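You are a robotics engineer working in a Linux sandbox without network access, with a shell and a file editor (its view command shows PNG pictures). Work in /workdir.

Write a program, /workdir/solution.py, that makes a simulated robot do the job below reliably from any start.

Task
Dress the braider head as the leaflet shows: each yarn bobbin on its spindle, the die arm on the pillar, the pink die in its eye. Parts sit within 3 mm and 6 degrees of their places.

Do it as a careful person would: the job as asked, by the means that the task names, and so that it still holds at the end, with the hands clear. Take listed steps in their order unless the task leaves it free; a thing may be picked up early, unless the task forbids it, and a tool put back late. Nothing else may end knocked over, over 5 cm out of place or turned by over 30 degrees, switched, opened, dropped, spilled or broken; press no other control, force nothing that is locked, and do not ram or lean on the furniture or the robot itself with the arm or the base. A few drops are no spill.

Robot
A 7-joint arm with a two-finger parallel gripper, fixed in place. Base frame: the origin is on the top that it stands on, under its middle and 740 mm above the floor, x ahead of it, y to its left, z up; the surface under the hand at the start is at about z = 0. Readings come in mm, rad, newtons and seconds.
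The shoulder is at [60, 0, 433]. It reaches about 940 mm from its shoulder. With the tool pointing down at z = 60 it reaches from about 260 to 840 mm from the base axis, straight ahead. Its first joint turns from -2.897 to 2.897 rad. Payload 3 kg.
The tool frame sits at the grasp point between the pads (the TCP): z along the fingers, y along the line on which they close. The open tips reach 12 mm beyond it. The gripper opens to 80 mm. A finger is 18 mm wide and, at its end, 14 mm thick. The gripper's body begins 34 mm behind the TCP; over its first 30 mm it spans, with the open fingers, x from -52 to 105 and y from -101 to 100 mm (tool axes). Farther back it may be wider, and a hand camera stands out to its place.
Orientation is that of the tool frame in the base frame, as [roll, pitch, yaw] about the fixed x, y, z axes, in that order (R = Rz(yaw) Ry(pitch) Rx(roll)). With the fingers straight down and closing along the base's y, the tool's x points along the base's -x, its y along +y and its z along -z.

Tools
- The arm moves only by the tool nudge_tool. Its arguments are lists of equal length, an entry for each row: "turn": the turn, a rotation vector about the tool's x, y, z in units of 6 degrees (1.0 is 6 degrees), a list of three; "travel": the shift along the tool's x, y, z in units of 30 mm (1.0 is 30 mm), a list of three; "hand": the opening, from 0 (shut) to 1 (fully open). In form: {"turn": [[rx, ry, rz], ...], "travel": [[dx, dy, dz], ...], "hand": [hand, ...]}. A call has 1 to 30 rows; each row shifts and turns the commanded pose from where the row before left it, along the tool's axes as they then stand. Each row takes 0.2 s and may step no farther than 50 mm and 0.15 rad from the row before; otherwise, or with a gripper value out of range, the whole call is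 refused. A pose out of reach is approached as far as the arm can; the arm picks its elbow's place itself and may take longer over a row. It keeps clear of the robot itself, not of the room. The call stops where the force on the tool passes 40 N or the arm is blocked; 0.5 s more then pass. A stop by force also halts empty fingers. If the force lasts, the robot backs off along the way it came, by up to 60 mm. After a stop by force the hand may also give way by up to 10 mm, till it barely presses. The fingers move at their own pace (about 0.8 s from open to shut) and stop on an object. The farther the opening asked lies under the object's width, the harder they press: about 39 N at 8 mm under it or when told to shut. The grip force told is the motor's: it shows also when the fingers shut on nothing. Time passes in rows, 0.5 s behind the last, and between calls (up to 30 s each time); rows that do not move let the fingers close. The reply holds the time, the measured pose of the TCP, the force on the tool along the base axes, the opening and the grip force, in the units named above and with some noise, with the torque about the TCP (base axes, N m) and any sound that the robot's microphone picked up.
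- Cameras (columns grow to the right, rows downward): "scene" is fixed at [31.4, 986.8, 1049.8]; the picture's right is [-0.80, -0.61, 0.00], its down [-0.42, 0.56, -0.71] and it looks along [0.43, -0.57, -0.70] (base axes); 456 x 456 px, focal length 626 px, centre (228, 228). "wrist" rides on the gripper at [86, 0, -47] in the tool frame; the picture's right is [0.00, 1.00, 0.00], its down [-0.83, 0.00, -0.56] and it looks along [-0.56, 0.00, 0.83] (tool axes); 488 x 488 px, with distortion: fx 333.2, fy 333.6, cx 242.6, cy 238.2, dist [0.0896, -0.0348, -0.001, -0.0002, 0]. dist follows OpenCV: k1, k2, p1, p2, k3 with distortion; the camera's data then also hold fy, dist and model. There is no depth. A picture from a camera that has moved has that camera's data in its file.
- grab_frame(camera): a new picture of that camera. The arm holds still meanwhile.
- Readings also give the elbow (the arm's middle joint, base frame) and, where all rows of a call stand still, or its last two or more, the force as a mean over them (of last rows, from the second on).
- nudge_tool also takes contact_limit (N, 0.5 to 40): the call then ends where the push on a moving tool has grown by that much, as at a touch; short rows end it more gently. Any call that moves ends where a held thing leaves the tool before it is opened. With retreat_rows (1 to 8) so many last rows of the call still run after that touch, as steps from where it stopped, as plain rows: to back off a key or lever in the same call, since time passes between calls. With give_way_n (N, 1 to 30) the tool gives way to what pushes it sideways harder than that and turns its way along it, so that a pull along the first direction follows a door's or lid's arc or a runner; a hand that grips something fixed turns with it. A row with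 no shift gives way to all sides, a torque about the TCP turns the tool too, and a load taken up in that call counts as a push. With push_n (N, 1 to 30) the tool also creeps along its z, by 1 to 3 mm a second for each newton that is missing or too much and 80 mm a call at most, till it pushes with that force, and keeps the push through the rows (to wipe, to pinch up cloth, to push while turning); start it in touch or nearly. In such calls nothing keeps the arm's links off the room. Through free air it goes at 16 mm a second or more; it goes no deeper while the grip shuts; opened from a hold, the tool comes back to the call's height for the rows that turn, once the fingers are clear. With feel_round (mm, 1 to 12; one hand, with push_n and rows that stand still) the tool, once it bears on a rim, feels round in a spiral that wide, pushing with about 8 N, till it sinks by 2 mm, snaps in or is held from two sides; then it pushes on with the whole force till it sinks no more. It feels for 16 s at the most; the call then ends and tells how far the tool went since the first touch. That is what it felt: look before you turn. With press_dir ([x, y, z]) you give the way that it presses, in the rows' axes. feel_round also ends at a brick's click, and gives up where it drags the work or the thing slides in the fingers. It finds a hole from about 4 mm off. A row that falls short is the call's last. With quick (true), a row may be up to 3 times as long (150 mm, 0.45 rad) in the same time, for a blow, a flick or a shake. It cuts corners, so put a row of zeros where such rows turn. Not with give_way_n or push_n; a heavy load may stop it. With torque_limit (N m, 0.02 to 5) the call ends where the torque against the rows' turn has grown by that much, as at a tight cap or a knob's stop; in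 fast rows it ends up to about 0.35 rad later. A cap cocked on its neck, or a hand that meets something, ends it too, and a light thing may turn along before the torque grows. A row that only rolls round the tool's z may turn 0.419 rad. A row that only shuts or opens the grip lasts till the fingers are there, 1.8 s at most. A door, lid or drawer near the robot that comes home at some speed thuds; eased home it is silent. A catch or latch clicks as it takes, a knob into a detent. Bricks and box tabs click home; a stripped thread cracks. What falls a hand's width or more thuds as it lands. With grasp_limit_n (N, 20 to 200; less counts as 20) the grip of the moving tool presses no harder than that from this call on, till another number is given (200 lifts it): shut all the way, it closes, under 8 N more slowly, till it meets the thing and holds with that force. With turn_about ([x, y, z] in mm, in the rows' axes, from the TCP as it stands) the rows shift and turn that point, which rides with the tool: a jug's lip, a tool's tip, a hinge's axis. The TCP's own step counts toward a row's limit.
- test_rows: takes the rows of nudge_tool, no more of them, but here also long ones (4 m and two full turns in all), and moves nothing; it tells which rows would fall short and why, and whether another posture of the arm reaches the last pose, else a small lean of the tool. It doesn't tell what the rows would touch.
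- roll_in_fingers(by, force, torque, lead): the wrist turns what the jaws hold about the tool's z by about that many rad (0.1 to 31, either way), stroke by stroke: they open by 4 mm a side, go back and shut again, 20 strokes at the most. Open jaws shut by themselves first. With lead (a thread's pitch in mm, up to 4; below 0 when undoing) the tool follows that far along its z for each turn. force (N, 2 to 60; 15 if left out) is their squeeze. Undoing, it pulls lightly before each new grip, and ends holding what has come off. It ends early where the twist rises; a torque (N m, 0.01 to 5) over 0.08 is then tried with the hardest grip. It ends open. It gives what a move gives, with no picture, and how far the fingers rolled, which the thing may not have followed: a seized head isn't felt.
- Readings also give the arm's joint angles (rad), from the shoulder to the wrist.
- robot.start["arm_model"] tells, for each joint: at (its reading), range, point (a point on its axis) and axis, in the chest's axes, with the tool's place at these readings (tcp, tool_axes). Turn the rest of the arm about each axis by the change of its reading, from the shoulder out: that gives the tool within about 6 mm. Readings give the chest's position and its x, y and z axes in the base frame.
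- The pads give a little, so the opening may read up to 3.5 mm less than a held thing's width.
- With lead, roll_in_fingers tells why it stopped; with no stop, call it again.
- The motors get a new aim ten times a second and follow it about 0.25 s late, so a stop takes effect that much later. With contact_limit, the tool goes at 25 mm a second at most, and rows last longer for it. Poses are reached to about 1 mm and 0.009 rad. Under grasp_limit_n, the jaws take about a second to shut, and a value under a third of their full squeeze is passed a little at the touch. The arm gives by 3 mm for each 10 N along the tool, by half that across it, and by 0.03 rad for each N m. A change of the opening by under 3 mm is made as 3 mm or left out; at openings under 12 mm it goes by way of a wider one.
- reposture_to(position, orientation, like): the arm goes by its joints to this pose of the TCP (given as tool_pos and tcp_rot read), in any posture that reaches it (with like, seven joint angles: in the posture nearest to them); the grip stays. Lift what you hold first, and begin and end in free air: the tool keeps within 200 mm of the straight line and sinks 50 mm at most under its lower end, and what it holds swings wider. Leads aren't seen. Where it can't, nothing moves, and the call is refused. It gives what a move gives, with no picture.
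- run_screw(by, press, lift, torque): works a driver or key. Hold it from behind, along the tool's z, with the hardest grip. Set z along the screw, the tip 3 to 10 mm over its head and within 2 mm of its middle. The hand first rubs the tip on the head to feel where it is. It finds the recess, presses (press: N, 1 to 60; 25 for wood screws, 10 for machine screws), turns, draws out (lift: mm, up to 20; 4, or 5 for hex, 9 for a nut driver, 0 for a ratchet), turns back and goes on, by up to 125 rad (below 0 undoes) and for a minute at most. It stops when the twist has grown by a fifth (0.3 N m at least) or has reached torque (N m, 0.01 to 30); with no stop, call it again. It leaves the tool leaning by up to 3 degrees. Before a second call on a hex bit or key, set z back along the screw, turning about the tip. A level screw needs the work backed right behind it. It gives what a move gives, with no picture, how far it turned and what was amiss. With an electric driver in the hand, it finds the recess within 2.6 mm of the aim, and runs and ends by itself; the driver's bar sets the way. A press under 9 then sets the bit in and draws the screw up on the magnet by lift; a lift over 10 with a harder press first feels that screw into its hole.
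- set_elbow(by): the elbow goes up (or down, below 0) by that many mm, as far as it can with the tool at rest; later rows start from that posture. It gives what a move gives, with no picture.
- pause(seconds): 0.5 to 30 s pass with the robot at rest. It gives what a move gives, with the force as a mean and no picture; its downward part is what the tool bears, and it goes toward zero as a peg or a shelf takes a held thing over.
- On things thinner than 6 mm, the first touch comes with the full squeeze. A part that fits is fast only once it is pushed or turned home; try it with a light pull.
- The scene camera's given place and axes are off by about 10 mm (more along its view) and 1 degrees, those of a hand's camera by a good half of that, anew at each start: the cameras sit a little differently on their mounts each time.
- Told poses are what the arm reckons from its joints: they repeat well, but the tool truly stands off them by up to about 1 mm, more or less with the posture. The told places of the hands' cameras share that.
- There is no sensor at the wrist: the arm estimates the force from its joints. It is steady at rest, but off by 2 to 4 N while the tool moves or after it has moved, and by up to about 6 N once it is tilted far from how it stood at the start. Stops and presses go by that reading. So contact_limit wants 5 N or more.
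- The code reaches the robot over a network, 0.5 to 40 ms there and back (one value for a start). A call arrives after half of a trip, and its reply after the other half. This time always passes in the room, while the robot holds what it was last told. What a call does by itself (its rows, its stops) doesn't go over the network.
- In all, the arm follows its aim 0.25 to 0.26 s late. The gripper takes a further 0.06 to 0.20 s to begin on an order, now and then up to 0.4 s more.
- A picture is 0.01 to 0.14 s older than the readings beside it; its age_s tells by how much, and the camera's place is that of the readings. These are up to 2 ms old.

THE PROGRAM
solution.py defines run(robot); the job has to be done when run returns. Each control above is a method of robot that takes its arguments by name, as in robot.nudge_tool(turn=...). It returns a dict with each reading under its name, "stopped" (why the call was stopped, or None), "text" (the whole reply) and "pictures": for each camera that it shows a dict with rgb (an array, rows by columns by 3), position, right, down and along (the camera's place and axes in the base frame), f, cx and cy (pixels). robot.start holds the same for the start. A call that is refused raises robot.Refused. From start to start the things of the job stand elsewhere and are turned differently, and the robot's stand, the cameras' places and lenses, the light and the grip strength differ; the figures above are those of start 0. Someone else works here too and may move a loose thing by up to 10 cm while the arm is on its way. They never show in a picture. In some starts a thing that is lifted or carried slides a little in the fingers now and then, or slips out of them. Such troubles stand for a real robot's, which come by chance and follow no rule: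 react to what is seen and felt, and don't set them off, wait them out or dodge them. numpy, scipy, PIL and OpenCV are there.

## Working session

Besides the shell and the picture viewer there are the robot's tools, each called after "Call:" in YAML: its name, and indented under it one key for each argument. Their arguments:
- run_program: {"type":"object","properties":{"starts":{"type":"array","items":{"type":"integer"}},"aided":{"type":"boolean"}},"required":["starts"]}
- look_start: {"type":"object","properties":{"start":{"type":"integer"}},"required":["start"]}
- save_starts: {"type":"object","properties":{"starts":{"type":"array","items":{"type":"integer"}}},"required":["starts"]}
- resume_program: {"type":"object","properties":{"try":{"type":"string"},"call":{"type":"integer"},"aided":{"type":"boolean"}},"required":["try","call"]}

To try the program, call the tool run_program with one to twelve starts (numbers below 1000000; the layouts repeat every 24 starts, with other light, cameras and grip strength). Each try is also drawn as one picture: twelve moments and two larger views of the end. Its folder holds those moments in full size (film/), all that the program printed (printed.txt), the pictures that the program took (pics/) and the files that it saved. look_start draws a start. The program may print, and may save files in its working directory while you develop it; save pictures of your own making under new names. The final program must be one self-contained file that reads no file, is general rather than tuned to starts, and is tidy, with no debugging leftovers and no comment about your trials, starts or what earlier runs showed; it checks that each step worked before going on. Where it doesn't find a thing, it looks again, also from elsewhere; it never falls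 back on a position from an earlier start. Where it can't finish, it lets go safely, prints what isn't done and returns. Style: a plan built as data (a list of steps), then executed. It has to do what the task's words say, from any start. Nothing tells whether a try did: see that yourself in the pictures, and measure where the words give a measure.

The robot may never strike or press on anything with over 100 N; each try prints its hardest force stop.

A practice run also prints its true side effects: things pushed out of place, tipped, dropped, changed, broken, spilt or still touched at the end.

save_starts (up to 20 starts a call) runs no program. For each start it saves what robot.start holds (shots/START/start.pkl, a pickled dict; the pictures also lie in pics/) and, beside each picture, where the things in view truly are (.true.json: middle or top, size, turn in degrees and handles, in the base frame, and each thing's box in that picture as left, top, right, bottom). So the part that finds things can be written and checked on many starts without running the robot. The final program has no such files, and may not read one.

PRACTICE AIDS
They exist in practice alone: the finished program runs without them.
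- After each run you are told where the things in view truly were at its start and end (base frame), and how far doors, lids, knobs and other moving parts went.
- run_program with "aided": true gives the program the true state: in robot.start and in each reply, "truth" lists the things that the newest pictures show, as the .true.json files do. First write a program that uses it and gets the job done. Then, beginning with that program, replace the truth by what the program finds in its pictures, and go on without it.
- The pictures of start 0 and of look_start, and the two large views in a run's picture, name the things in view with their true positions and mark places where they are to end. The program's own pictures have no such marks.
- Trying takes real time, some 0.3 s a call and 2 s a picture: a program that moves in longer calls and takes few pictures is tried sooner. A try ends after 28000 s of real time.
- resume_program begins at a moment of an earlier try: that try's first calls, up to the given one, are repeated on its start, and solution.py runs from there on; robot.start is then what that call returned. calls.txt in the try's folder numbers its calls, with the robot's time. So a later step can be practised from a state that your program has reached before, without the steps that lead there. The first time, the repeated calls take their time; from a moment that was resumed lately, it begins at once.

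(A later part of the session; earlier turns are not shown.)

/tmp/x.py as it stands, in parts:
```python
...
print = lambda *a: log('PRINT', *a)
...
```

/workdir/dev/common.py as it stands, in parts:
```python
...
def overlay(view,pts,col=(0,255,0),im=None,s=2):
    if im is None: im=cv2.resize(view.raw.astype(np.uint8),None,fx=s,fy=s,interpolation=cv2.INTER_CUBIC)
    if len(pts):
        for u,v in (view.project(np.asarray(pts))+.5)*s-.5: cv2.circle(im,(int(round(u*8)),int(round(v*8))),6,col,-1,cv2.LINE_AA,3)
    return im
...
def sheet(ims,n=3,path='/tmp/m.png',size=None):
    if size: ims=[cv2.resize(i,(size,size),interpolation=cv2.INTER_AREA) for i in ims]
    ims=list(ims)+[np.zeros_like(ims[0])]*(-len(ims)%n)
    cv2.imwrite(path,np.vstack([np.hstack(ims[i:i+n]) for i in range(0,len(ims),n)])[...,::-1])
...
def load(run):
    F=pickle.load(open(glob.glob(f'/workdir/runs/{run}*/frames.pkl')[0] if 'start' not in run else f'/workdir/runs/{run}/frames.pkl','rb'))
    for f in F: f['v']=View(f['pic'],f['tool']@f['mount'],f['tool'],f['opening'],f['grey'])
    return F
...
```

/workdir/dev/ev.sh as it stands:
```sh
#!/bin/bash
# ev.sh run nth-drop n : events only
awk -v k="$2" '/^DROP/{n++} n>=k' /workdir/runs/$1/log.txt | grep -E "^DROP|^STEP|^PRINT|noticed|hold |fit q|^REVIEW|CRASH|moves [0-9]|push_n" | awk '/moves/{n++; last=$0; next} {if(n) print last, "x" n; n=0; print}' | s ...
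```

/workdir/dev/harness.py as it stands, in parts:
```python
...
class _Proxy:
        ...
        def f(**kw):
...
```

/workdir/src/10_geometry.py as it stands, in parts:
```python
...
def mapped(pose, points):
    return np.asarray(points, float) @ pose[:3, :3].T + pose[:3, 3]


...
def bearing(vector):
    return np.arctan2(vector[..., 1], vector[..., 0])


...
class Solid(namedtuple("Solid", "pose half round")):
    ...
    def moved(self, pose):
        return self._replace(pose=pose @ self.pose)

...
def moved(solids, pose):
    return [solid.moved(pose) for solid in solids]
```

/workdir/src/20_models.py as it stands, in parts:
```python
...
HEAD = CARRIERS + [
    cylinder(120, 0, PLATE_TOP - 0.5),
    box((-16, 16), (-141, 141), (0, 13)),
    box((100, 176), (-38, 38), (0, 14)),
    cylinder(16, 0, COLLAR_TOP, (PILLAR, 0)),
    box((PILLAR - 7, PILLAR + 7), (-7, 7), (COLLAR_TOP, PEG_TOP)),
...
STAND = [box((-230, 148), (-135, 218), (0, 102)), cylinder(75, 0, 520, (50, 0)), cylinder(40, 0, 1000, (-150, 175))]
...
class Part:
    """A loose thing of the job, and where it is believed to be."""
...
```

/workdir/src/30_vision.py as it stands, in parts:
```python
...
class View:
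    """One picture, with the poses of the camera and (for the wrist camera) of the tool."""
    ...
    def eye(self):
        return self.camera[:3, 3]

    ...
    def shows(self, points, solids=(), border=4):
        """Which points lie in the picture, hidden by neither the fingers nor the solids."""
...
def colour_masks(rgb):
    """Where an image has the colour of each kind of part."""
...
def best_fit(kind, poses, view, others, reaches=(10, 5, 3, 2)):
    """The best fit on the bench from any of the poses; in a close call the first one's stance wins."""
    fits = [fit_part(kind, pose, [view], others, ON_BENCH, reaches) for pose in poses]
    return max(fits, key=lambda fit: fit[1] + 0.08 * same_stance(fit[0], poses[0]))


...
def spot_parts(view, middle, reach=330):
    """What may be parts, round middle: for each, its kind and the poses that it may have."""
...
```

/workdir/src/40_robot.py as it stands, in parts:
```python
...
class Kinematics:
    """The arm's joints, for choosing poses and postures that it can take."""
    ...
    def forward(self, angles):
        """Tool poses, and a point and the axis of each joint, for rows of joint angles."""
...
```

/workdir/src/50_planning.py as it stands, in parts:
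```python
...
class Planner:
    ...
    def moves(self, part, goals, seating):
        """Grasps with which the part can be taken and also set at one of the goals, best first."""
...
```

```bash
cd /workdir; ls runs | tail -5; grep -n -E "passed 40|force on the tool (passed|reached|rose)|blocked" runs/020_*/log.txt | sed -E "s/ +/ /g" | cut -c1-260; grep -c LIMBS runs/020_*/log.txt; grep -h "^PRINT" runs/020_start30/log.txt | cut -c1-140
```

```text
019_start34
020_start24
020_start30
020_start31
020_start35
runs/020_start24/log.txt:670: 472 nudge 16 {'contact_limit': 8} t=794 [329.1 195.4 109.5] F [1.4 2. 3.2] o 34.7 24.5 q [ 1.4 1. -0. 2.3 -1.2 1.8 0.2] stopped in row 16: the arm was blocked (hand on something outside); the commanded pose is now the measured one
runs/020_start24/log.txt:671: 473 nudge 7 {'contact_limit': 18} t=795 [329.1 195.4 109.4] F [1.4 1.9 3.2] o 34.7 25.0 q [ 1.4 1. -0. 2.3 -1.2 1.8 0.2] stopped in row 3: the arm was blocked (hand on something outside); the commanded pose is now the measured one
runs/020_start30/log.txt:1078: 568 nudge 20 t=1069 [676.7 269. 49.2] F [ 0.7 0.7 -0.3] o 34.3 19.5 q [ 0.5 1.1 -0.1 1.3 0.2 1. 0.3] stopped in row 19: the force on the tool passed its limit at 40 N (the readings are from after the stop); the commanded pose is 
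runs/020_start30/log.txt:1079:SETBACK in attempt stopped in row 19: the force on the tool passed its limit at 40 N (the readings are from after the stop); the commanded pose is now the measured one
runs/020_start30/log.txt:1080:SETBACK in attempt stopped in row 19: the force on the tool passed its limit at 40 N (the readings are from after the stop); the commanded pose is now the measured one
runs/020_start30/log.txt:1081:PRINT Setback at the spindle 3: stopped in row 19: the force on the tool passed its limit at 40 N (the readings are from after the stop); the commanded pose is now the measured one
runs/020_start30/log.txt:1612: 876 nudge 16 t=1550 [739.5 93.9 115.2] F [ 1. 1.8 -2.2] o 34.5 20.2 q [ 1.2 1.4 -1. 1.8 0. 0.3 0.7] stopped in row 15: the arm was blocked (forearm on something outside); the commanded pose is now the measured one 
runs/020_start30/log.txt:1710: 905 nudge 21 t=1621 [758. 150.9 81.4] F [-0.1 1.3 -3.1] o 34.3 19.9 q [ 0.7 1.3 -0.3 1.1 -0.9 1.2 -0.8] stopped in row 16: the arm was blocked (forearm on something outside); the commanded pose is now the measured one 
runs/020_start30/log.txt:1711:SETBACK in attempt stopped in row 16: the arm was blocked (forearm on something outside); the commanded pose is now the measured one
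runs/020_start30/log.txt:1712:SETBACK in attempt stopped in row 16: the arm was blocked (forearm on something outside); the commanded pose is now the measured one
runs/020_start30/log.txt:1713:PRINT Setback at the spindle 5: stopped in row 16: the arm was blocked (forearm on something outside); the commanded pose is now the measured one
runs/020_start30/log.txt:1716: 907 nudge 8 t=1624 [763.5 159.3 99.1] F [-0.4 1.1 -1.9] o 34.3 19.9 q [ 0.7 1.3 -0.4 1.2 -1. 1.2 -0.8] stopped in row 5: the arm was blocked (forearm on something outside); the commanded pose is now the measured one 
runs/020_start30/log.txt:1717: 908 nudge 20 {'contact_limit': 8} t=1625 [766.7 161.8 96.7] F [ 0.4 1.5 -0.9] o 34.3 19.9 q [ 0.7 1.3 -0.4 1.1 -1. 1.2 -0.8] stopped in row 4: the arm was blocked (forearm on something outside); the commanded pose is now the meas
runs/020_start30/log.txt:1993: 1008 nudge 23 t=1819 [735.8 185.8 80.8] F [-0.5 1. -1.7] o 34.3 19.8 q [ 0.8 1.3 -0.4 1.3 -1. 1.1 -0.7] stopped in row 22: the arm was blocked (forearm on something outside); the commanded pose is now the measured one 
runs/020_start30/log.txt:1994:SETBACK in attempt stopped in row 22: the arm was blocked (forearm on something outside); the commanded pose is now the measured one
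runs/020_start30/log.txt:1995:SETBACK in attempt stopped in row 22: the arm was blocked (forearm on something outside); the commanded pose is now the measured one
runs/020_start30/log.txt:1996:PRINT Setback at the spindle 7: stopped in row 22: the arm was blocked (forearm on something outside); the commanded pose is now the measured one
runs/020_start30/log.txt:1999: 1010 nudge 5 t=1822 [736. 187.7 89.4] F [ 0.1 0.1 -2.5] o 34.3 19.7 q [ 0.8 1.3 -0.4 1.3 -1. 1.1 -0.7] stopped in row 5: the arm was blocked (forearm on something outside); the commanded pose is now the measured one 
runs/020_start30/log.txt:2000: 1011 nudge 18 {'contact_limit': 8} t=1824 [742.7 191. 87.7] F [-0.1 1.1 -2.3] o 34.3 19.5 q [ 0.8 1.3 -0.4 1.3 -1. 1.1 -0.7] stopped in row 5: the arm was blocked (forearm on something outside); the commanded pose is now the meas
runs/020_start24/log.txt:14
runs/020_start30/log.txt:6
runs/020_start31/log.txt:1
runs/020_start35/log.txt:2
PRINT Setback at the spindle 2: the red bobbin is no longer where it was
PRINT Setback at the spindle 3: the arm fell short of its aim
PRINT Setback at the spindle 3: stopped in row 19: the force on the tool passed its limit at 40 N (the readings are from after the stop); th
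PRINT Setback at the spindle 3: the white bobbin is no longer where it was
PRINT Setback at the spindle 3: the white bobbin is no longer where it was
PRINT Setback at the spindle 3: the white bobbin is no longer where it was
PRINT Setback at the spindle 5: stopped in row 16: the arm was blocked (forearm on something outside); the commanded pose is now the measure
PRINT Setback at the spindle 7: stopped in row 22: the arm was blocked (forearm on something outside); the commanded pose is now the measure
```

```bash
cd /workdir; grep -n "^DROP" runs/020_start31/log.txt | cut -c1-150; dev/ev.sh 020_start31 7 24 130; grep -n "picture" runs/020_start31/log.txt | tail -1; ls runs/020_start31/pics | wc -l
```

```text
123:DROP red bobbin {'name': 'yarn bobbin', 'centre': [690.0, 191.0, 18.0], 'size': [35.0, 35.0, 70.0], 'yaw': -41.0, 'tilt': 90, 'foot_top_z': [0.0, 
213:DROP red bobbin {'name': 'yarn bobbin', 'centre': [627.0, 279.0, 18.0], 'size': [35.0, 35.0, 70.0], 'yaw': 176.0, 'tilt': 90, 'foot_top_z': [-3.0,
303:DROP blue bobbin {'name': 'yarn bobbin', 'centre': [281.0, 387.0, 35.0], 'size': [35.0, 35.0, 70.0], 'yaw': -144.0, 'tilt': 0, 'foot_top_z': [0.0,
427:DROP white bobbin {'name': 'yarn bobbin', 'centre': [713.0, 343.0, 18.0], 'size': [35.0, 35.0, 70.0], 'yaw': 43.0, 'tilt': 90, 'foot_top_z': [-1.0
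739:DROP white bobbin {'name': 'yarn bobbin', 'centre': [756.0, 224.0, 18.0], 'size': [35.0, 35.0, 70.0], 'yaw': 138.0, 'tilt': 90, 'foot_top_z': [0.0
926:DROP white bobbin {'centre': array([0., 0., 0.]), 'tilt': '?'}
1208:DROP white bobbin {'centre': array([0., 0., 0.]), 'tilt': '?'}
DROP white bobbin {centre: array([0., 0., 0.]), tilt: ?}
STEP spindle 7
 noticed [die[243, 222, 14], die a[190, 335, 7]]
 noticed [die[242, 222, 14], die a[189, 335, 7]]
 noticed [die[243, 222, 14], die a[189, 335, 7]]
 noticed [die[242, 222, 14], die a[189, 335, 7]]
PRINT Setback at the spindle 7: no white bobbin was found
 noticed [die[242, 222, 14], die a[189, 335, 7]]
STEP spindle 7
 noticed [die[243, 222, 14], die a[190, 335, 7]]
 noticed [die[242, 222, 14], die a[189, 335, 7]]
 noticed [die[243, 222, 14], die a[189, 335, 7]]
 noticed [die[243, 222, 14], die a[190, 335, 7]]
 noticed [die[243, 222, 14], die a[189, 335, 7]]
 noticed [die[242, 222, 14], die a[189, 335, 7]]
PRINT Setback at the spindle 7: no white bobbin was found
 noticed [die[242, 222, 14], die a[189, 335, 7]]
STEP spindle 7
 noticed [die[243, 222, 14], die a[190, 335, 7]]
 noticed [die[242, 222, 14], die a[189, 335, 7]]
 noticed [die[244, 222, 14], die a[189, 335, 7]]
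 noticed [die[244, 222, 14], die a[190, 335, 7]]
 noticed [die[243, 222, 14], die a[190, 335, 7]]
 noticed [die[243, 222, 14], die a[189, 335, 7]]
3085:  picture 445
896
```

```bash
cd /workdir; cat > /tmp/f.py <<'E'
exec(open('dev/common.py').read())
K=Kinematics(pickle.load(open('shots/6/start.pkl','rb')))
for run in ('020_start30','020_start24'):
    F=pickle.load(open(f'runs/{run}/frames.pkl','rb')); f=F[-1]; H=f['head']; L=f['leaflet']; del F
    _,M=pickle.load(open(f'runs/{run}/moves.pkl','rb'))
    print(run,'head',H[:3,3],'pillar',mapped(H,(148,0,0)),'leaflet',L[:3,3],np.degrees(bearing(L[:3,0])))
    for k,kw,r in M:
        if r['stopped'] and ('blocked' in r['stopped'] or '40 N' in r['stopped']):
            T,p,a=K.forward(np.array([r['joint angles']])); print(r['stopped'][17:60],r['tool_pos'],'z',T[0,:3,2].round(2),'x',T[0,:3,0].round(2)); print('   head frame: elbow',mapped(inv(H),p[0,3]).round(),'wrist',mapped(inv(H),p[0,5]).round(),'ax6',(a[0,5]@H[:3,:3]).round(2),'j7',mapped(inv(H),p[0,6]).round(),'tcp',mapped(inv(H),r['tool_pos']).round())
E
python3 /tmp/f.py; sed -n 1062,1078p runs/020_start30/log.txt | grep -v picture | sed -E "s/ +/ /g" | cut -c1-170
```

```text
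020_start30 head [458.52 210.86  -0.58] pillar [458.17  62.86  -0.58] leaflet [620.91 -19.11  -0.23] -173.10783761731972
: the force on the tool passed its limit at [676.7, 269.0, 49.2] z [-0.27 -0.   -0.96] x [-0.96  0.    0.27]
   head frame: elbow [  78. -107.  499.] wrist [-35. 192. 272.] ax6 [-0.97 -0.25  0.07] j7 [-58. 245. 146.] tcp [-59. 218.  50.]
: the arm was blocked (forearm on something [739.5, 93.9, 115.2] z [ 0.53 -0.63 -0.57] x [-0.83 -0.27 -0.48]
   head frame: elbow [ -54. -209.  451.] wrist [ 46. 107. 239.] ax6 [-0.38 -0.43 -0.82] j7 [ 53. 228. 172.] tcp [116. 281. 116.]
: the arm was blocked (forearm on something [758.0, 150.9, 81.4] z [ 0.34 -0.88 -0.33] x [ 0.1  -0.32  0.94]
   head frame: elbow [  30. -127.  432.] wrist [-81. 176. 207.] ax6 [ 0.02 -0.72 -0.69] j7 [-29. 265. 115.] tcp [ 59. 300.  82.]
 the arm was blocked (forearm on something  [763.5, 159.3, 99.1] z [ 0.42 -0.87 -0.26] x [ 0.08 -0.25  0.97]
   head frame: elbow [  20. -134.  440.] wrist [-87. 168. 212.] ax6 [ 0.14 -0.71 -0.69] j7 [-36. 263. 125.] tcp [ 51. 305. 100.]
 the arm was blocked (forearm on something  [766.7, 161.8, 96.7] z [ 0.42 -0.87 -0.26] x [ 0.07 -0.26  0.96]
   head frame: elbow [  21. -133.  435.] wrist [-89. 170. 210.] ax6 [ 0.13 -0.7  -0.7 ] j7 [-39. 266. 123.] tcp [ 48. 308.  97.]
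: the arm was blocked (forearm on something [735.8, 185.8, 80.8] z [ 0.44 -0.84 -0.33] x [ 0.13 -0.3   0.94]
   head frame: elbow [   5. -146.  454.] wrist [-102.  142.  209.] ax6 [ 0.14 -0.74 -0.65] j7 [-60. 233. 114.] tcp [ 24. 277.  81.]
 the arm was blocked (forearm on something  [736.0, 187.7, 89.4] z [ 0.48 -0.83 -0.29] x [ 0.12 -0.27  0.96]
   head frame: elbow [  -0. -151.  460.] wrist [-102.  135.  212.] ax6 [ 0.2  -0.74 -0.65] j7 [-60. 229. 119.] tcp [ 23. 278.  90.]
 the arm was blocked (forearm on something  [742.7, 191.0, 87.7] z [ 0.49 -0.82 -0.29] x [ 0.1  -0.28  0.96]
   head frame: elbow [   1. -149.  453.] wrist [-104.  141.  209.] ax6 [ 0.2  -0.72 -0.66] j7 [-63. 236. 117.] tcp [ 19. 284.  88.]
020_start24 head [410.24 162.08   0.07] pillar [410.2   14.08   0.07] leaflet [766.34   9.16   0.42] 167.9986170175726
: the arm was blocked (hand on something ou [329.1, 195.4, 109.5] z [ 0.83 -0.48  0.28] x [-0.24  0.14  0.96]
   head frame: elbow [-144. -288.  527.] wrist [-156. -268.  135.] ax6 [ 0.84 -0.53  0.15] j7 [ -81. -165.   81.] tcp [-33. -81. 109.]
 the arm was blocked (hand on something out [329.1, 195.4, 109.4] z [ 0.83 -0.48  0.28] x [-0.24  0.14  0.96]
   head frame: elbow [-144. -288.  527.] wrist [-156. -268.  135.] ax6 [ 0.84 -0.53  0.15] j7 [ -81. -165.   81.] tcp [-33. -81. 109.]
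 moves 2 ['6.4/8/0/35', '6.9/16/0/35']
 moves 3 ['6.7/8/0/35', '6.8/8/0/35', '7.4/16/0/35']
 moves 3 ['6.7/8/0/35', '6.7/16/0/35', '8.1/24/0/35']
 moves 3 ['6.5/8/0/35', '6.6/16/0/35', '6.9/24/0/35']
 moves 5 ['6.4/8/0/35', '6.5/16/0/35', '6.5/24/0/35']
 moves 6 ['6.3/8/0/35', '6.3/16/0/35', '6.8/24/0/35']
 moves 18 ['1.9/16/0/35', '2.1/16/0/35', '2.4/16/0/35']
 560 nudge 10 t=1052 [270.2 221.6 78.1] F [-0.2 0.2 -0.5] o 56.8 0.1 q [0.7 0.4 0.1 2.7 0.3 0.2 0.1] 
 fit q=0.78 moved [ 2.2 -0.4 -0.3] white bobbin [291.4 230.9 17.7] tilt 90.0 ERR [ 0.4 -1.1 -0.3] truetilt 90 trueyaw -66.0
 562 nudge 5 t=1054 [272.3 222.4 69.6] F [-0.6 0. -0.5] o 56.8 0.0 q [0.7 0.5 0.1 2.7 0.3 0.2 0.1] 
 563 nudge 14 {'contact_limit': 10} t=1057 [272. 222.2 17.3] F [-0.4 1.1 0.1] o 56.8 0.0 q [0.7 0.7 0.1 2.6 0.3 0.1 0.1] 
 564 nudge 1 t=1059 [272. 222.3 17.3] F [-0.4 0.9 0. ] o 34.3 20.3 q [0.7 0.7 0.1 2.6 0.3 0.1 0.1] 
 565 nudge 2 t=1060 [272. 222.3 17.3] F [-0.4 0.9 -0.1] o 34.3 20.1 q [0.7 0.7 0.1 2.6 0.3 0.1 0.1] 
 567 nudge 20 t=1065 [443.6 367.8 143. ] F [-1.2 1.5 -1.2] o 34.3 19.7 q [ 0.7 0.6 -0. 2.1 0.1 0.8 0.3] 
 568 nudge 20 t=1069 [676.7 269. 49.2] F [ 0.7 0.7 -0.3] o 34.3 19.5 q [ 0.5 1.1 -0.1 1.3 0.2 1. 0.3] stopped in row 19: the force on the tool passed its limit at 40 N (t
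```

```bash
cd /workdir; sed -n '/^DROP white/,$p' runs/020_start30/log.txt | awk '/^DROP/{n++} n==2' | grep -E "^DROP|noticed|picture|PRINT|fit q" | sed -E "s/ +/ /g; s/moved \[[^]]*\] //; s/'//g" | cut -c1-175 | head -34; sed -n 1196,1209p runs/020_start31/log.txt | sed -E "s/ +/ /g" | cut -c1-120
```

```text
DROP white bobbin {name: yarn bobbin, centre: [291.0, 232.0, 18.0], size: [35.0, 35.0, 70.0], yaw: -66.0, tilt: 90, foot_top_z: [-5.0, 40.0]}
 picture 96
 noticed [die a[388, 376, 8], die[255, 307, 14], white[834, 336, 35]]
 picture 97
 fit q=0.70 white bobbin [835.2 338.1 33.9] tilt 0.5 ERR [-0.8 -0.9 -1.1] truetilt 0 trueyaw -171.0
 picture 98
PRINT Setback at the spindle 3: the arm fell short of its aim
 picture 99
 fit q=0.75 white bobbin [834.9 340. 34.3] tilt 0.7 ERR [163.9 69. -16.7] truetilt 1 trueyaw -49.0
 fit q=0.81 white bobbin [835.4 340.2 35.2] tilt 1.9 ERR [164.4 69.2 -15.8] truetilt 1 trueyaw -49.0
 fit q=0.60 white bobbin [668.2 269. 49.5] tilt 0.5 ERR [-2.8 -2. -1.5] truetilt 1 trueyaw -49.0
 fit q=0.71 white bobbin [668.5 268.8 50.8] tilt 2.0 ERR [-2.5 -2.2 -0.2] truetilt 1 trueyaw -49.0
 fit q=0.74 white bobbin [834.3 339.9 35.7] tilt 1.4 ERR [163.3 68.9 -15.3] truetilt 1 trueyaw -49.0
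 picture 100
 noticed [die a[389, 376, 8], die[255, 307, 14], white[290, 231, 18]]
 picture 101
 fit q=0.00 white bobbin [377.3 244.7 80.4] tilt 0.0 ERR [-1.7 65.7 -0.6] truetilt 0 trueyaw 109.0
 fit q=0.08 white bobbin [377.5 245.5 87.5] tilt 3.9 ERR [-1.5 66.5 6.5] truetilt 0 trueyaw 109.0
 fit q=0.00 white bobbin [377.3 244.7 94.4] tilt 0.0 ERR [-1.7 65.7 13.4] truetilt 0 trueyaw 109.0
 fit q=0.13 white bobbin [378. 244.2 101.9] tilt 7.1 ERR [-1. 65.2 20.9] truetilt 0 trueyaw 109.0
 fit q=0.18 white bobbin [377.7 244.1 108.8] tilt 7.1 ERR [-1.3 65.1 27.8] truetilt 0 trueyaw 109.0
 fit q=0.18 white bobbin [380.4 244.6 116.9] tilt 6.6 ERR [ 1.4 65.6 35.9] truetilt 0 trueyaw 109.0
 fit q=0.14 white bobbin [379.1 244.6 123.1] tilt 6.4 ERR [ 0.1 65.6 42.1] truetilt 0 trueyaw 109.0
 fit q=0.13 white bobbin [378. 245. 129.8] tilt 6.7 ERR [-1. 66. 48.8] truetilt 0 trueyaw 109.0
 fit q=0.11 white bobbin [377.5 245. 136.4] tilt 1.8 ERR [-1.5 66. 55.4] truetilt 0 trueyaw 109.0
 fit q=0.14 white bobbin [378.5 242.8 144.2] tilt 7.8 ERR [-0.5 63.8 63.2] truetilt 0 trueyaw 109.0
 fit q=0.17 white bobbin [378.1 243.8 150.9] tilt 8.8 ERR [-0.9 64.8 69.9] truetilt 0 trueyaw 109.0
 fit q=0.28 white bobbin [378.3 244.9 157.9] tilt 10.9 ERR [-0.7 65.9 76.9] truetilt 0 trueyaw 109.0
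 picture 102
 fit q=0.13 white bobbin [377.3 244.5 79.2] tilt 0.1 ERR [-1.7 65.5 -1.8] truetilt 0 trueyaw 109.0
 fit q=0.15 white bobbin [377.9 243.8 87.4] tilt 2.7 ERR [-1.1 64.8 6.4] truetilt 0 trueyaw 109.0
 fit q=0.17 white bobbin [376.6 244.3 94.2] tilt 4.4 ERR [-2.4 65.3 13.2] truetilt 0 trueyaw 109.0
 fit q=0.12 white bobbin [376.3 244.3 101.1] tilt 2.8 ERR [-2.7 65.3 20.1] truetilt 0 trueyaw 109.0
 fit q=0.24 white bobbin [374.9 244.7 108.3] tilt 8.5 ERR [-4.1 65.7 27.3] truetilt 0 trueyaw 109.0
 773 nudge 19 t=1327 [490.2 228. 194.3] F [-1.9 0.5 -0.2] o 34.8 27.8 q [ 0.5 0.4 0.1 2.1 -0.2 1. -0.2] 
 774 nudge 30 t=1334 [ 79.3 275.6 78.6] F [-1.2 2.9 -1.8] o 34.8 28.0 q [ 0.4 0.6 0.7 2.7 -0.1 0.5 -1.4] 
 775 nudge 1 t=1335 [ 79.4 275.6 78.5] F [-1.2 2.9 -1.5] o 80.0 0.0 q [ 0.4 0.6 0.7 2.7 -0.1 0.5 -1.4] 
 776 nudge 2 t=1336 [ 79.4 275.6 78.5] F [-1.2 2.9 -1.5] o 80.0 0.0 q [ 0.4 0.6 0.7 2.7 -0.1 0.5 -1.4] 
 777 nudge 4 t=1337 [ 78.9 276. 118.7] F [-2.5 1.5 -4. ] o 80.0 0.0 q [ 0.3 0.5 0.8 2.7 -0. 0.6 -1.4] 
RECOVER
 LIMBS not clear
 779 nudge 11 t=1340 [ 86.6 379.8 335. ] F [ 0. 0.7 -0.3] o 80.0 0.1 q [-0.8 0.4 2.1 2.6 0.2 1. -1.4] 
 780 repos 0 t=1345 [ 81.6 312.7 335. ] F [-0.8 0.3 -0.2] o 80.0 0.0 q [ 1.5 -0.3 -0. 2.6 -0. 1.3 0. ] 
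 781 nudge 4 t=1346 [ 81.6 312.7 334.9] F [-0.3 0.6 -0.4] o 80.0 0.1 q [ 1.5 -0.3 -0. 2.6 -0. 1.3 0. ] 
 picture 145
 noticed ['die[243, 222, 14]', 'die a[189, 335, 7]']
DROP white bobbin {'centre': array([0., 0., 0.]), 'tilt': '?'}
STEP Step(part='white bobbin', place='spindle 7', needs=())
```

```bash
cd /workdir; cat > /tmp/a.py <<'E'
exec(open('dev/common.py').read())
V=lambda f:View(f['pic'],f['tool']@f['mount'],f['tool'],f['opening'],f['grey'])
F=pickle.load(open('runs/020_start30/frames.pkl','rb')); ims=[overlay(V(F[i]),[],s=1) for i in (96,100)]
print([ (t['centre'],t['tilt']) for t in F[96]['truth'] if 'centre' in t and 'bobbin' in t['name']], F[96]['tool'][:3,3]); del F
F=pickle.load(open('runs/020_start31/frames.pkl','rb')); ims+=[overlay(V(F[i]),[],s=1) for i in (144,145,146,148)]
for i in (144,145,146,148): print(F[i]['tool'][:3,3])
pickle.dump([F[i] for i in range(145,165)],open('/tmp/w31.pkl','wb'))
sheet(ims,3)
E
python3 /tmp/a.py; sed -n '/^DROP white/,$p' runs/020_start30/log.txt | awk '/^DROP/{n++} n==2' | grep -v "fit q=0.[0-3]" | sed -n 1,34p | sed -E "s/ +/ /g; s/moved \[[^]]*\] //; s/'//g; s/F \[[^]]*\]//" | cut -c1-130 | grep -E "nudge|SETB|REC"
```

```text
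[([379.0, 179.0, 81.0], 0), ([426.0, 131.0, 81.0], 0), ([493.0, 131.0, 81.0], 0), ([836.0, 339.0, 35.0], 0), ([541.0, 246.0, 81.0], 0), ([638.0, 94.0, 18.0], 90), ([426.0, 294.0, 81.0], 0), ([291.0, 232.0, 18.0], 90)] [746.3 292.4 335.2]
[526.7 247.4 334.4]
[ 81.6 312.7 334.9]
[114.5 398.4 335.1]
[709.  336.5 334.9]
 516 nudge 4 t=970 [746.3 292.4 335.2]  o 79.7 0.1 q [ 0.4 0.7 -0. 1.2 0. 1.2 -0. ] 
 519 nudge 10 t=974 [834.9 336.2 116.4]  o 56.8 0.0 q [ 0.4 1.3 0.1 1.1 0. 0.3 -0.2] 
 521 nudge 5 t=975 [834.8 338.8 107.1]  o 56.8 0.1 q [ 0.4 1.3 0. 1. 0. 0.3 -0.1] 
 522 nudge 14 {contact_limit: 10} t=979 [834.3 338.9 54.7]  o 56.8 0.1 q [ 0.4 1.5 0.1 0.8 0. 0.3 -0.1] 
 523 nudge 1 t=980 [834.6 338.6 54.9]  o 34.9 19.8 q [ 0.4 1.5 0.1 0.8 0. 0.3 -0.1] 
 524 nudge 2 t=981 [834.6 338.6 54.9]  o 34.9 19.5 q [ 0.4 1.5 0.1 0.8 0. 0.3 -0.1] 
 526 nudge 22 t=986 [532.9 358.1 157. ]  o 34.9 20.1 q [ 0.3 0.6 0.3 2.3 -0.1 -0.3 -0.2] 
 527 nudge 21 t=989 [354.3 331.2 157.5]  o 34.9 20.4 q [ 0.1 0.6 0.6 2.8 -0. -0.6 -0.6] [out of reach, approached as far as the ar
SETBACK in attempt the arm fell short of its aim
SETBACK in attempt the arm fell short of its aim
RECOVER
 528 nudge 6 t=991 [354.4 330.9 177.3]  o 34.9 19.6 q [ 0.1 0.5 0.7 2.8 -0. -0.5 -0.5] 
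 529 nudge 16 t=995 [529.2 348.6 156.8]  o 34.9 20.3 q [-0.5 1. 1. 2.1 -0.5 0.5 -1.3] 
 530 nudge 15 t=998 [669.5 269.7 70.1]  o 34.9 20.0 q [-0.2 1.4 0.9 1.2 -0.6 1.3 -2.1] 
```

View /tmp/m.png

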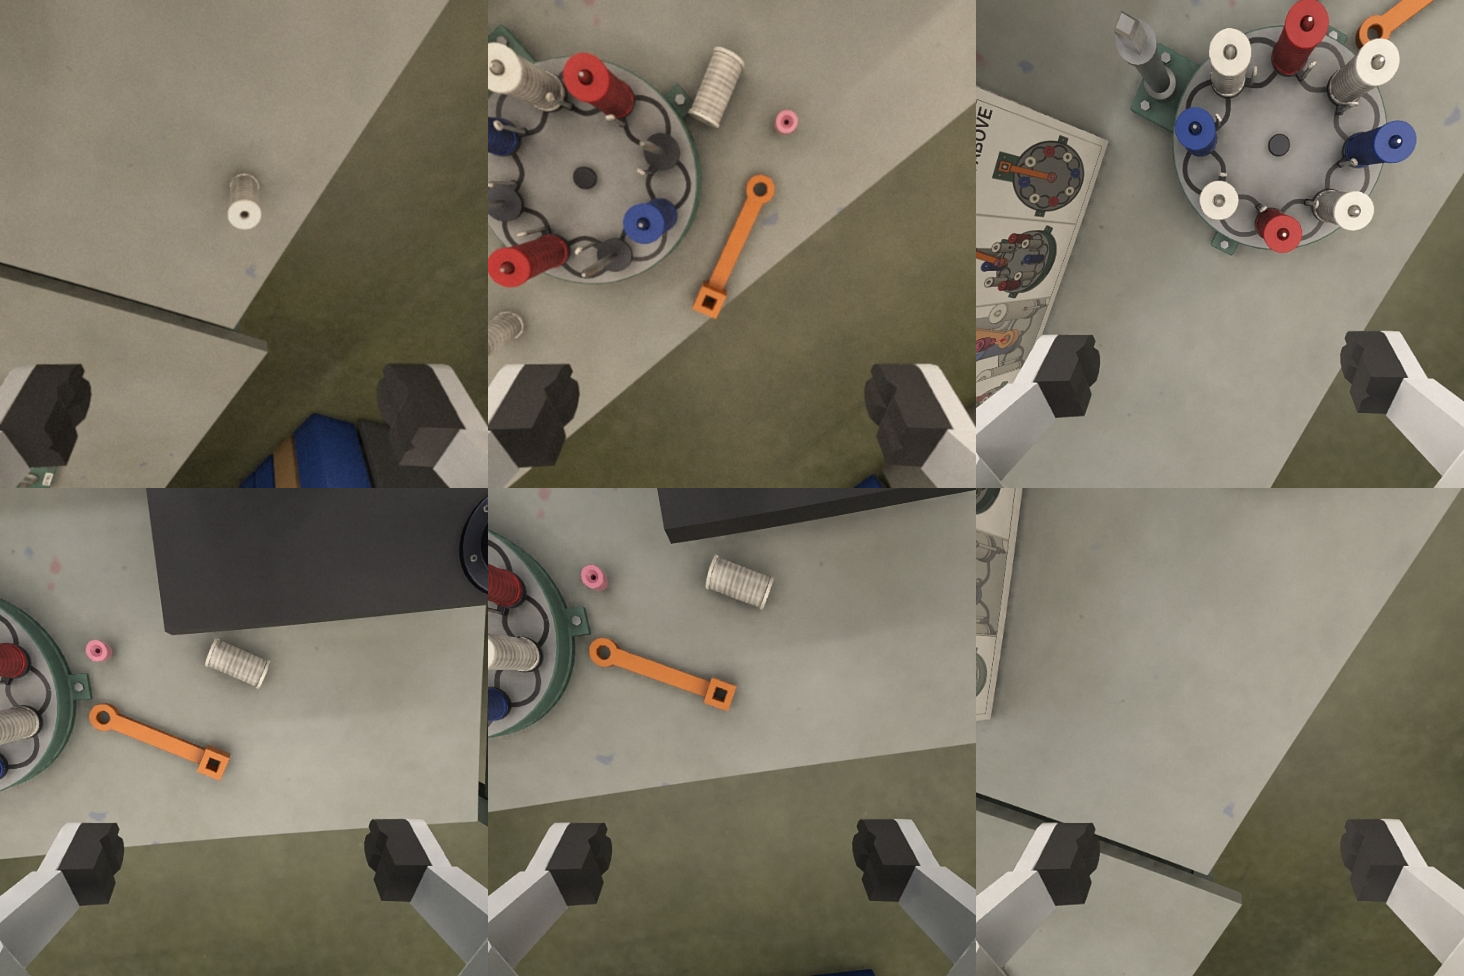

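```bash
cd /workdir; cat > /tmp/a.py <<'E'
exec(open('dev/common.py').read())
V=lambda f:View(f['pic'],f['tool']@f['mount'],f['tool'],f['opening'],f['grey'])
F=pickle.load(open('/tmp/w31.pkl','rb')); ims=[]
for f in F[:2]:
    v=V(f); ahead=v.camera[:3,2]
    G=spot_parts(v,v.eye-ahead*v.eye[2]/ahead[2])
    sol=STAND+moved(HEAD,f['head'])
    for k,P in G:
        if k.name=='white bobbin':
            m=Part(k,P[0]).middle; print(k.name,m,P[0][2,2],v.shows(m[None],sol,12),best_fit(k,P,v,sol)[1])
    m=colour_masks(v.rgb)['white bobbin']; ims+=[np.uint8(np.dstack([m*255]*3)),np.uint8(np.clip(v.rgb*160,0,255))]
v=V(F[0]); print(v.rgb[170:180,230:245].mean((0,1)),v.rgb[200:220,300:320].mean((0,1)),F[0]['grey'])
sheet(ims,4)
E
python3 /tmp/a.py
```

```text
white bobbin [-175.28  419.51   18.  ] 2.220446049250313e-16 [ True] 0.27835051546391754
white bobbin [-155.8   388.02   18.  ] 2.220446049250313e-16 [ True] 0.0
white bobbin [-145.35  418.11   18.  ] 2.220446049250313e-16 [ True] 0.0
white bobbin [-115.35  421.11   18.  ] 2.220446049250313e-16 [ True] 0.0
white bobbin [-92.85 379.08  18.  ] 2.220446049250313e-16 [ True] 0.0
white bobbin [-85.35 409.11  18.  ] 2.220446049250313e-16 [ True] 0.0
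white bobbin [-62.85 376.11  18.  ] 2.220446049250313e-16 [ True] 0.0
white bobbin [-55.35 406.11  18.  ] 2.220446049250313e-16 [ True] 0.0
white bobbin [ 71.56 459.07  18.  ] 2.220446049250313e-16 [ True] 0.2159090909090909
white bobbin [430.08 582.02  18.  ] 2.220446049250313e-16 [False] 0.0
white bobbin [  7.16 394.47  18.  ] 2.220446049250313e-16 [ True] 0.0
white bobbin [-132.27  651.     18.  ] 2.220446049250313e-16 [False] 0.0
white bobbin [398.58 562.52  18.  ] 2.220446049250313e-16 [False] 0.0
white bobbin [-109.79  619.49   18.  ] 2.220446049250313e-16 [False] 0.0
white bobbin [ 40.06 460.57  18.  ] 2.220446049250313e-16 [ True] 0.23232323232323232
white bobbin [371.61 530.99  18.  ] 2.220446049250313e-16 [False] 0.0
[1.08 1.05 0.99] [0.98 0.98 0.93] [160.07 155.19 148.12]
```

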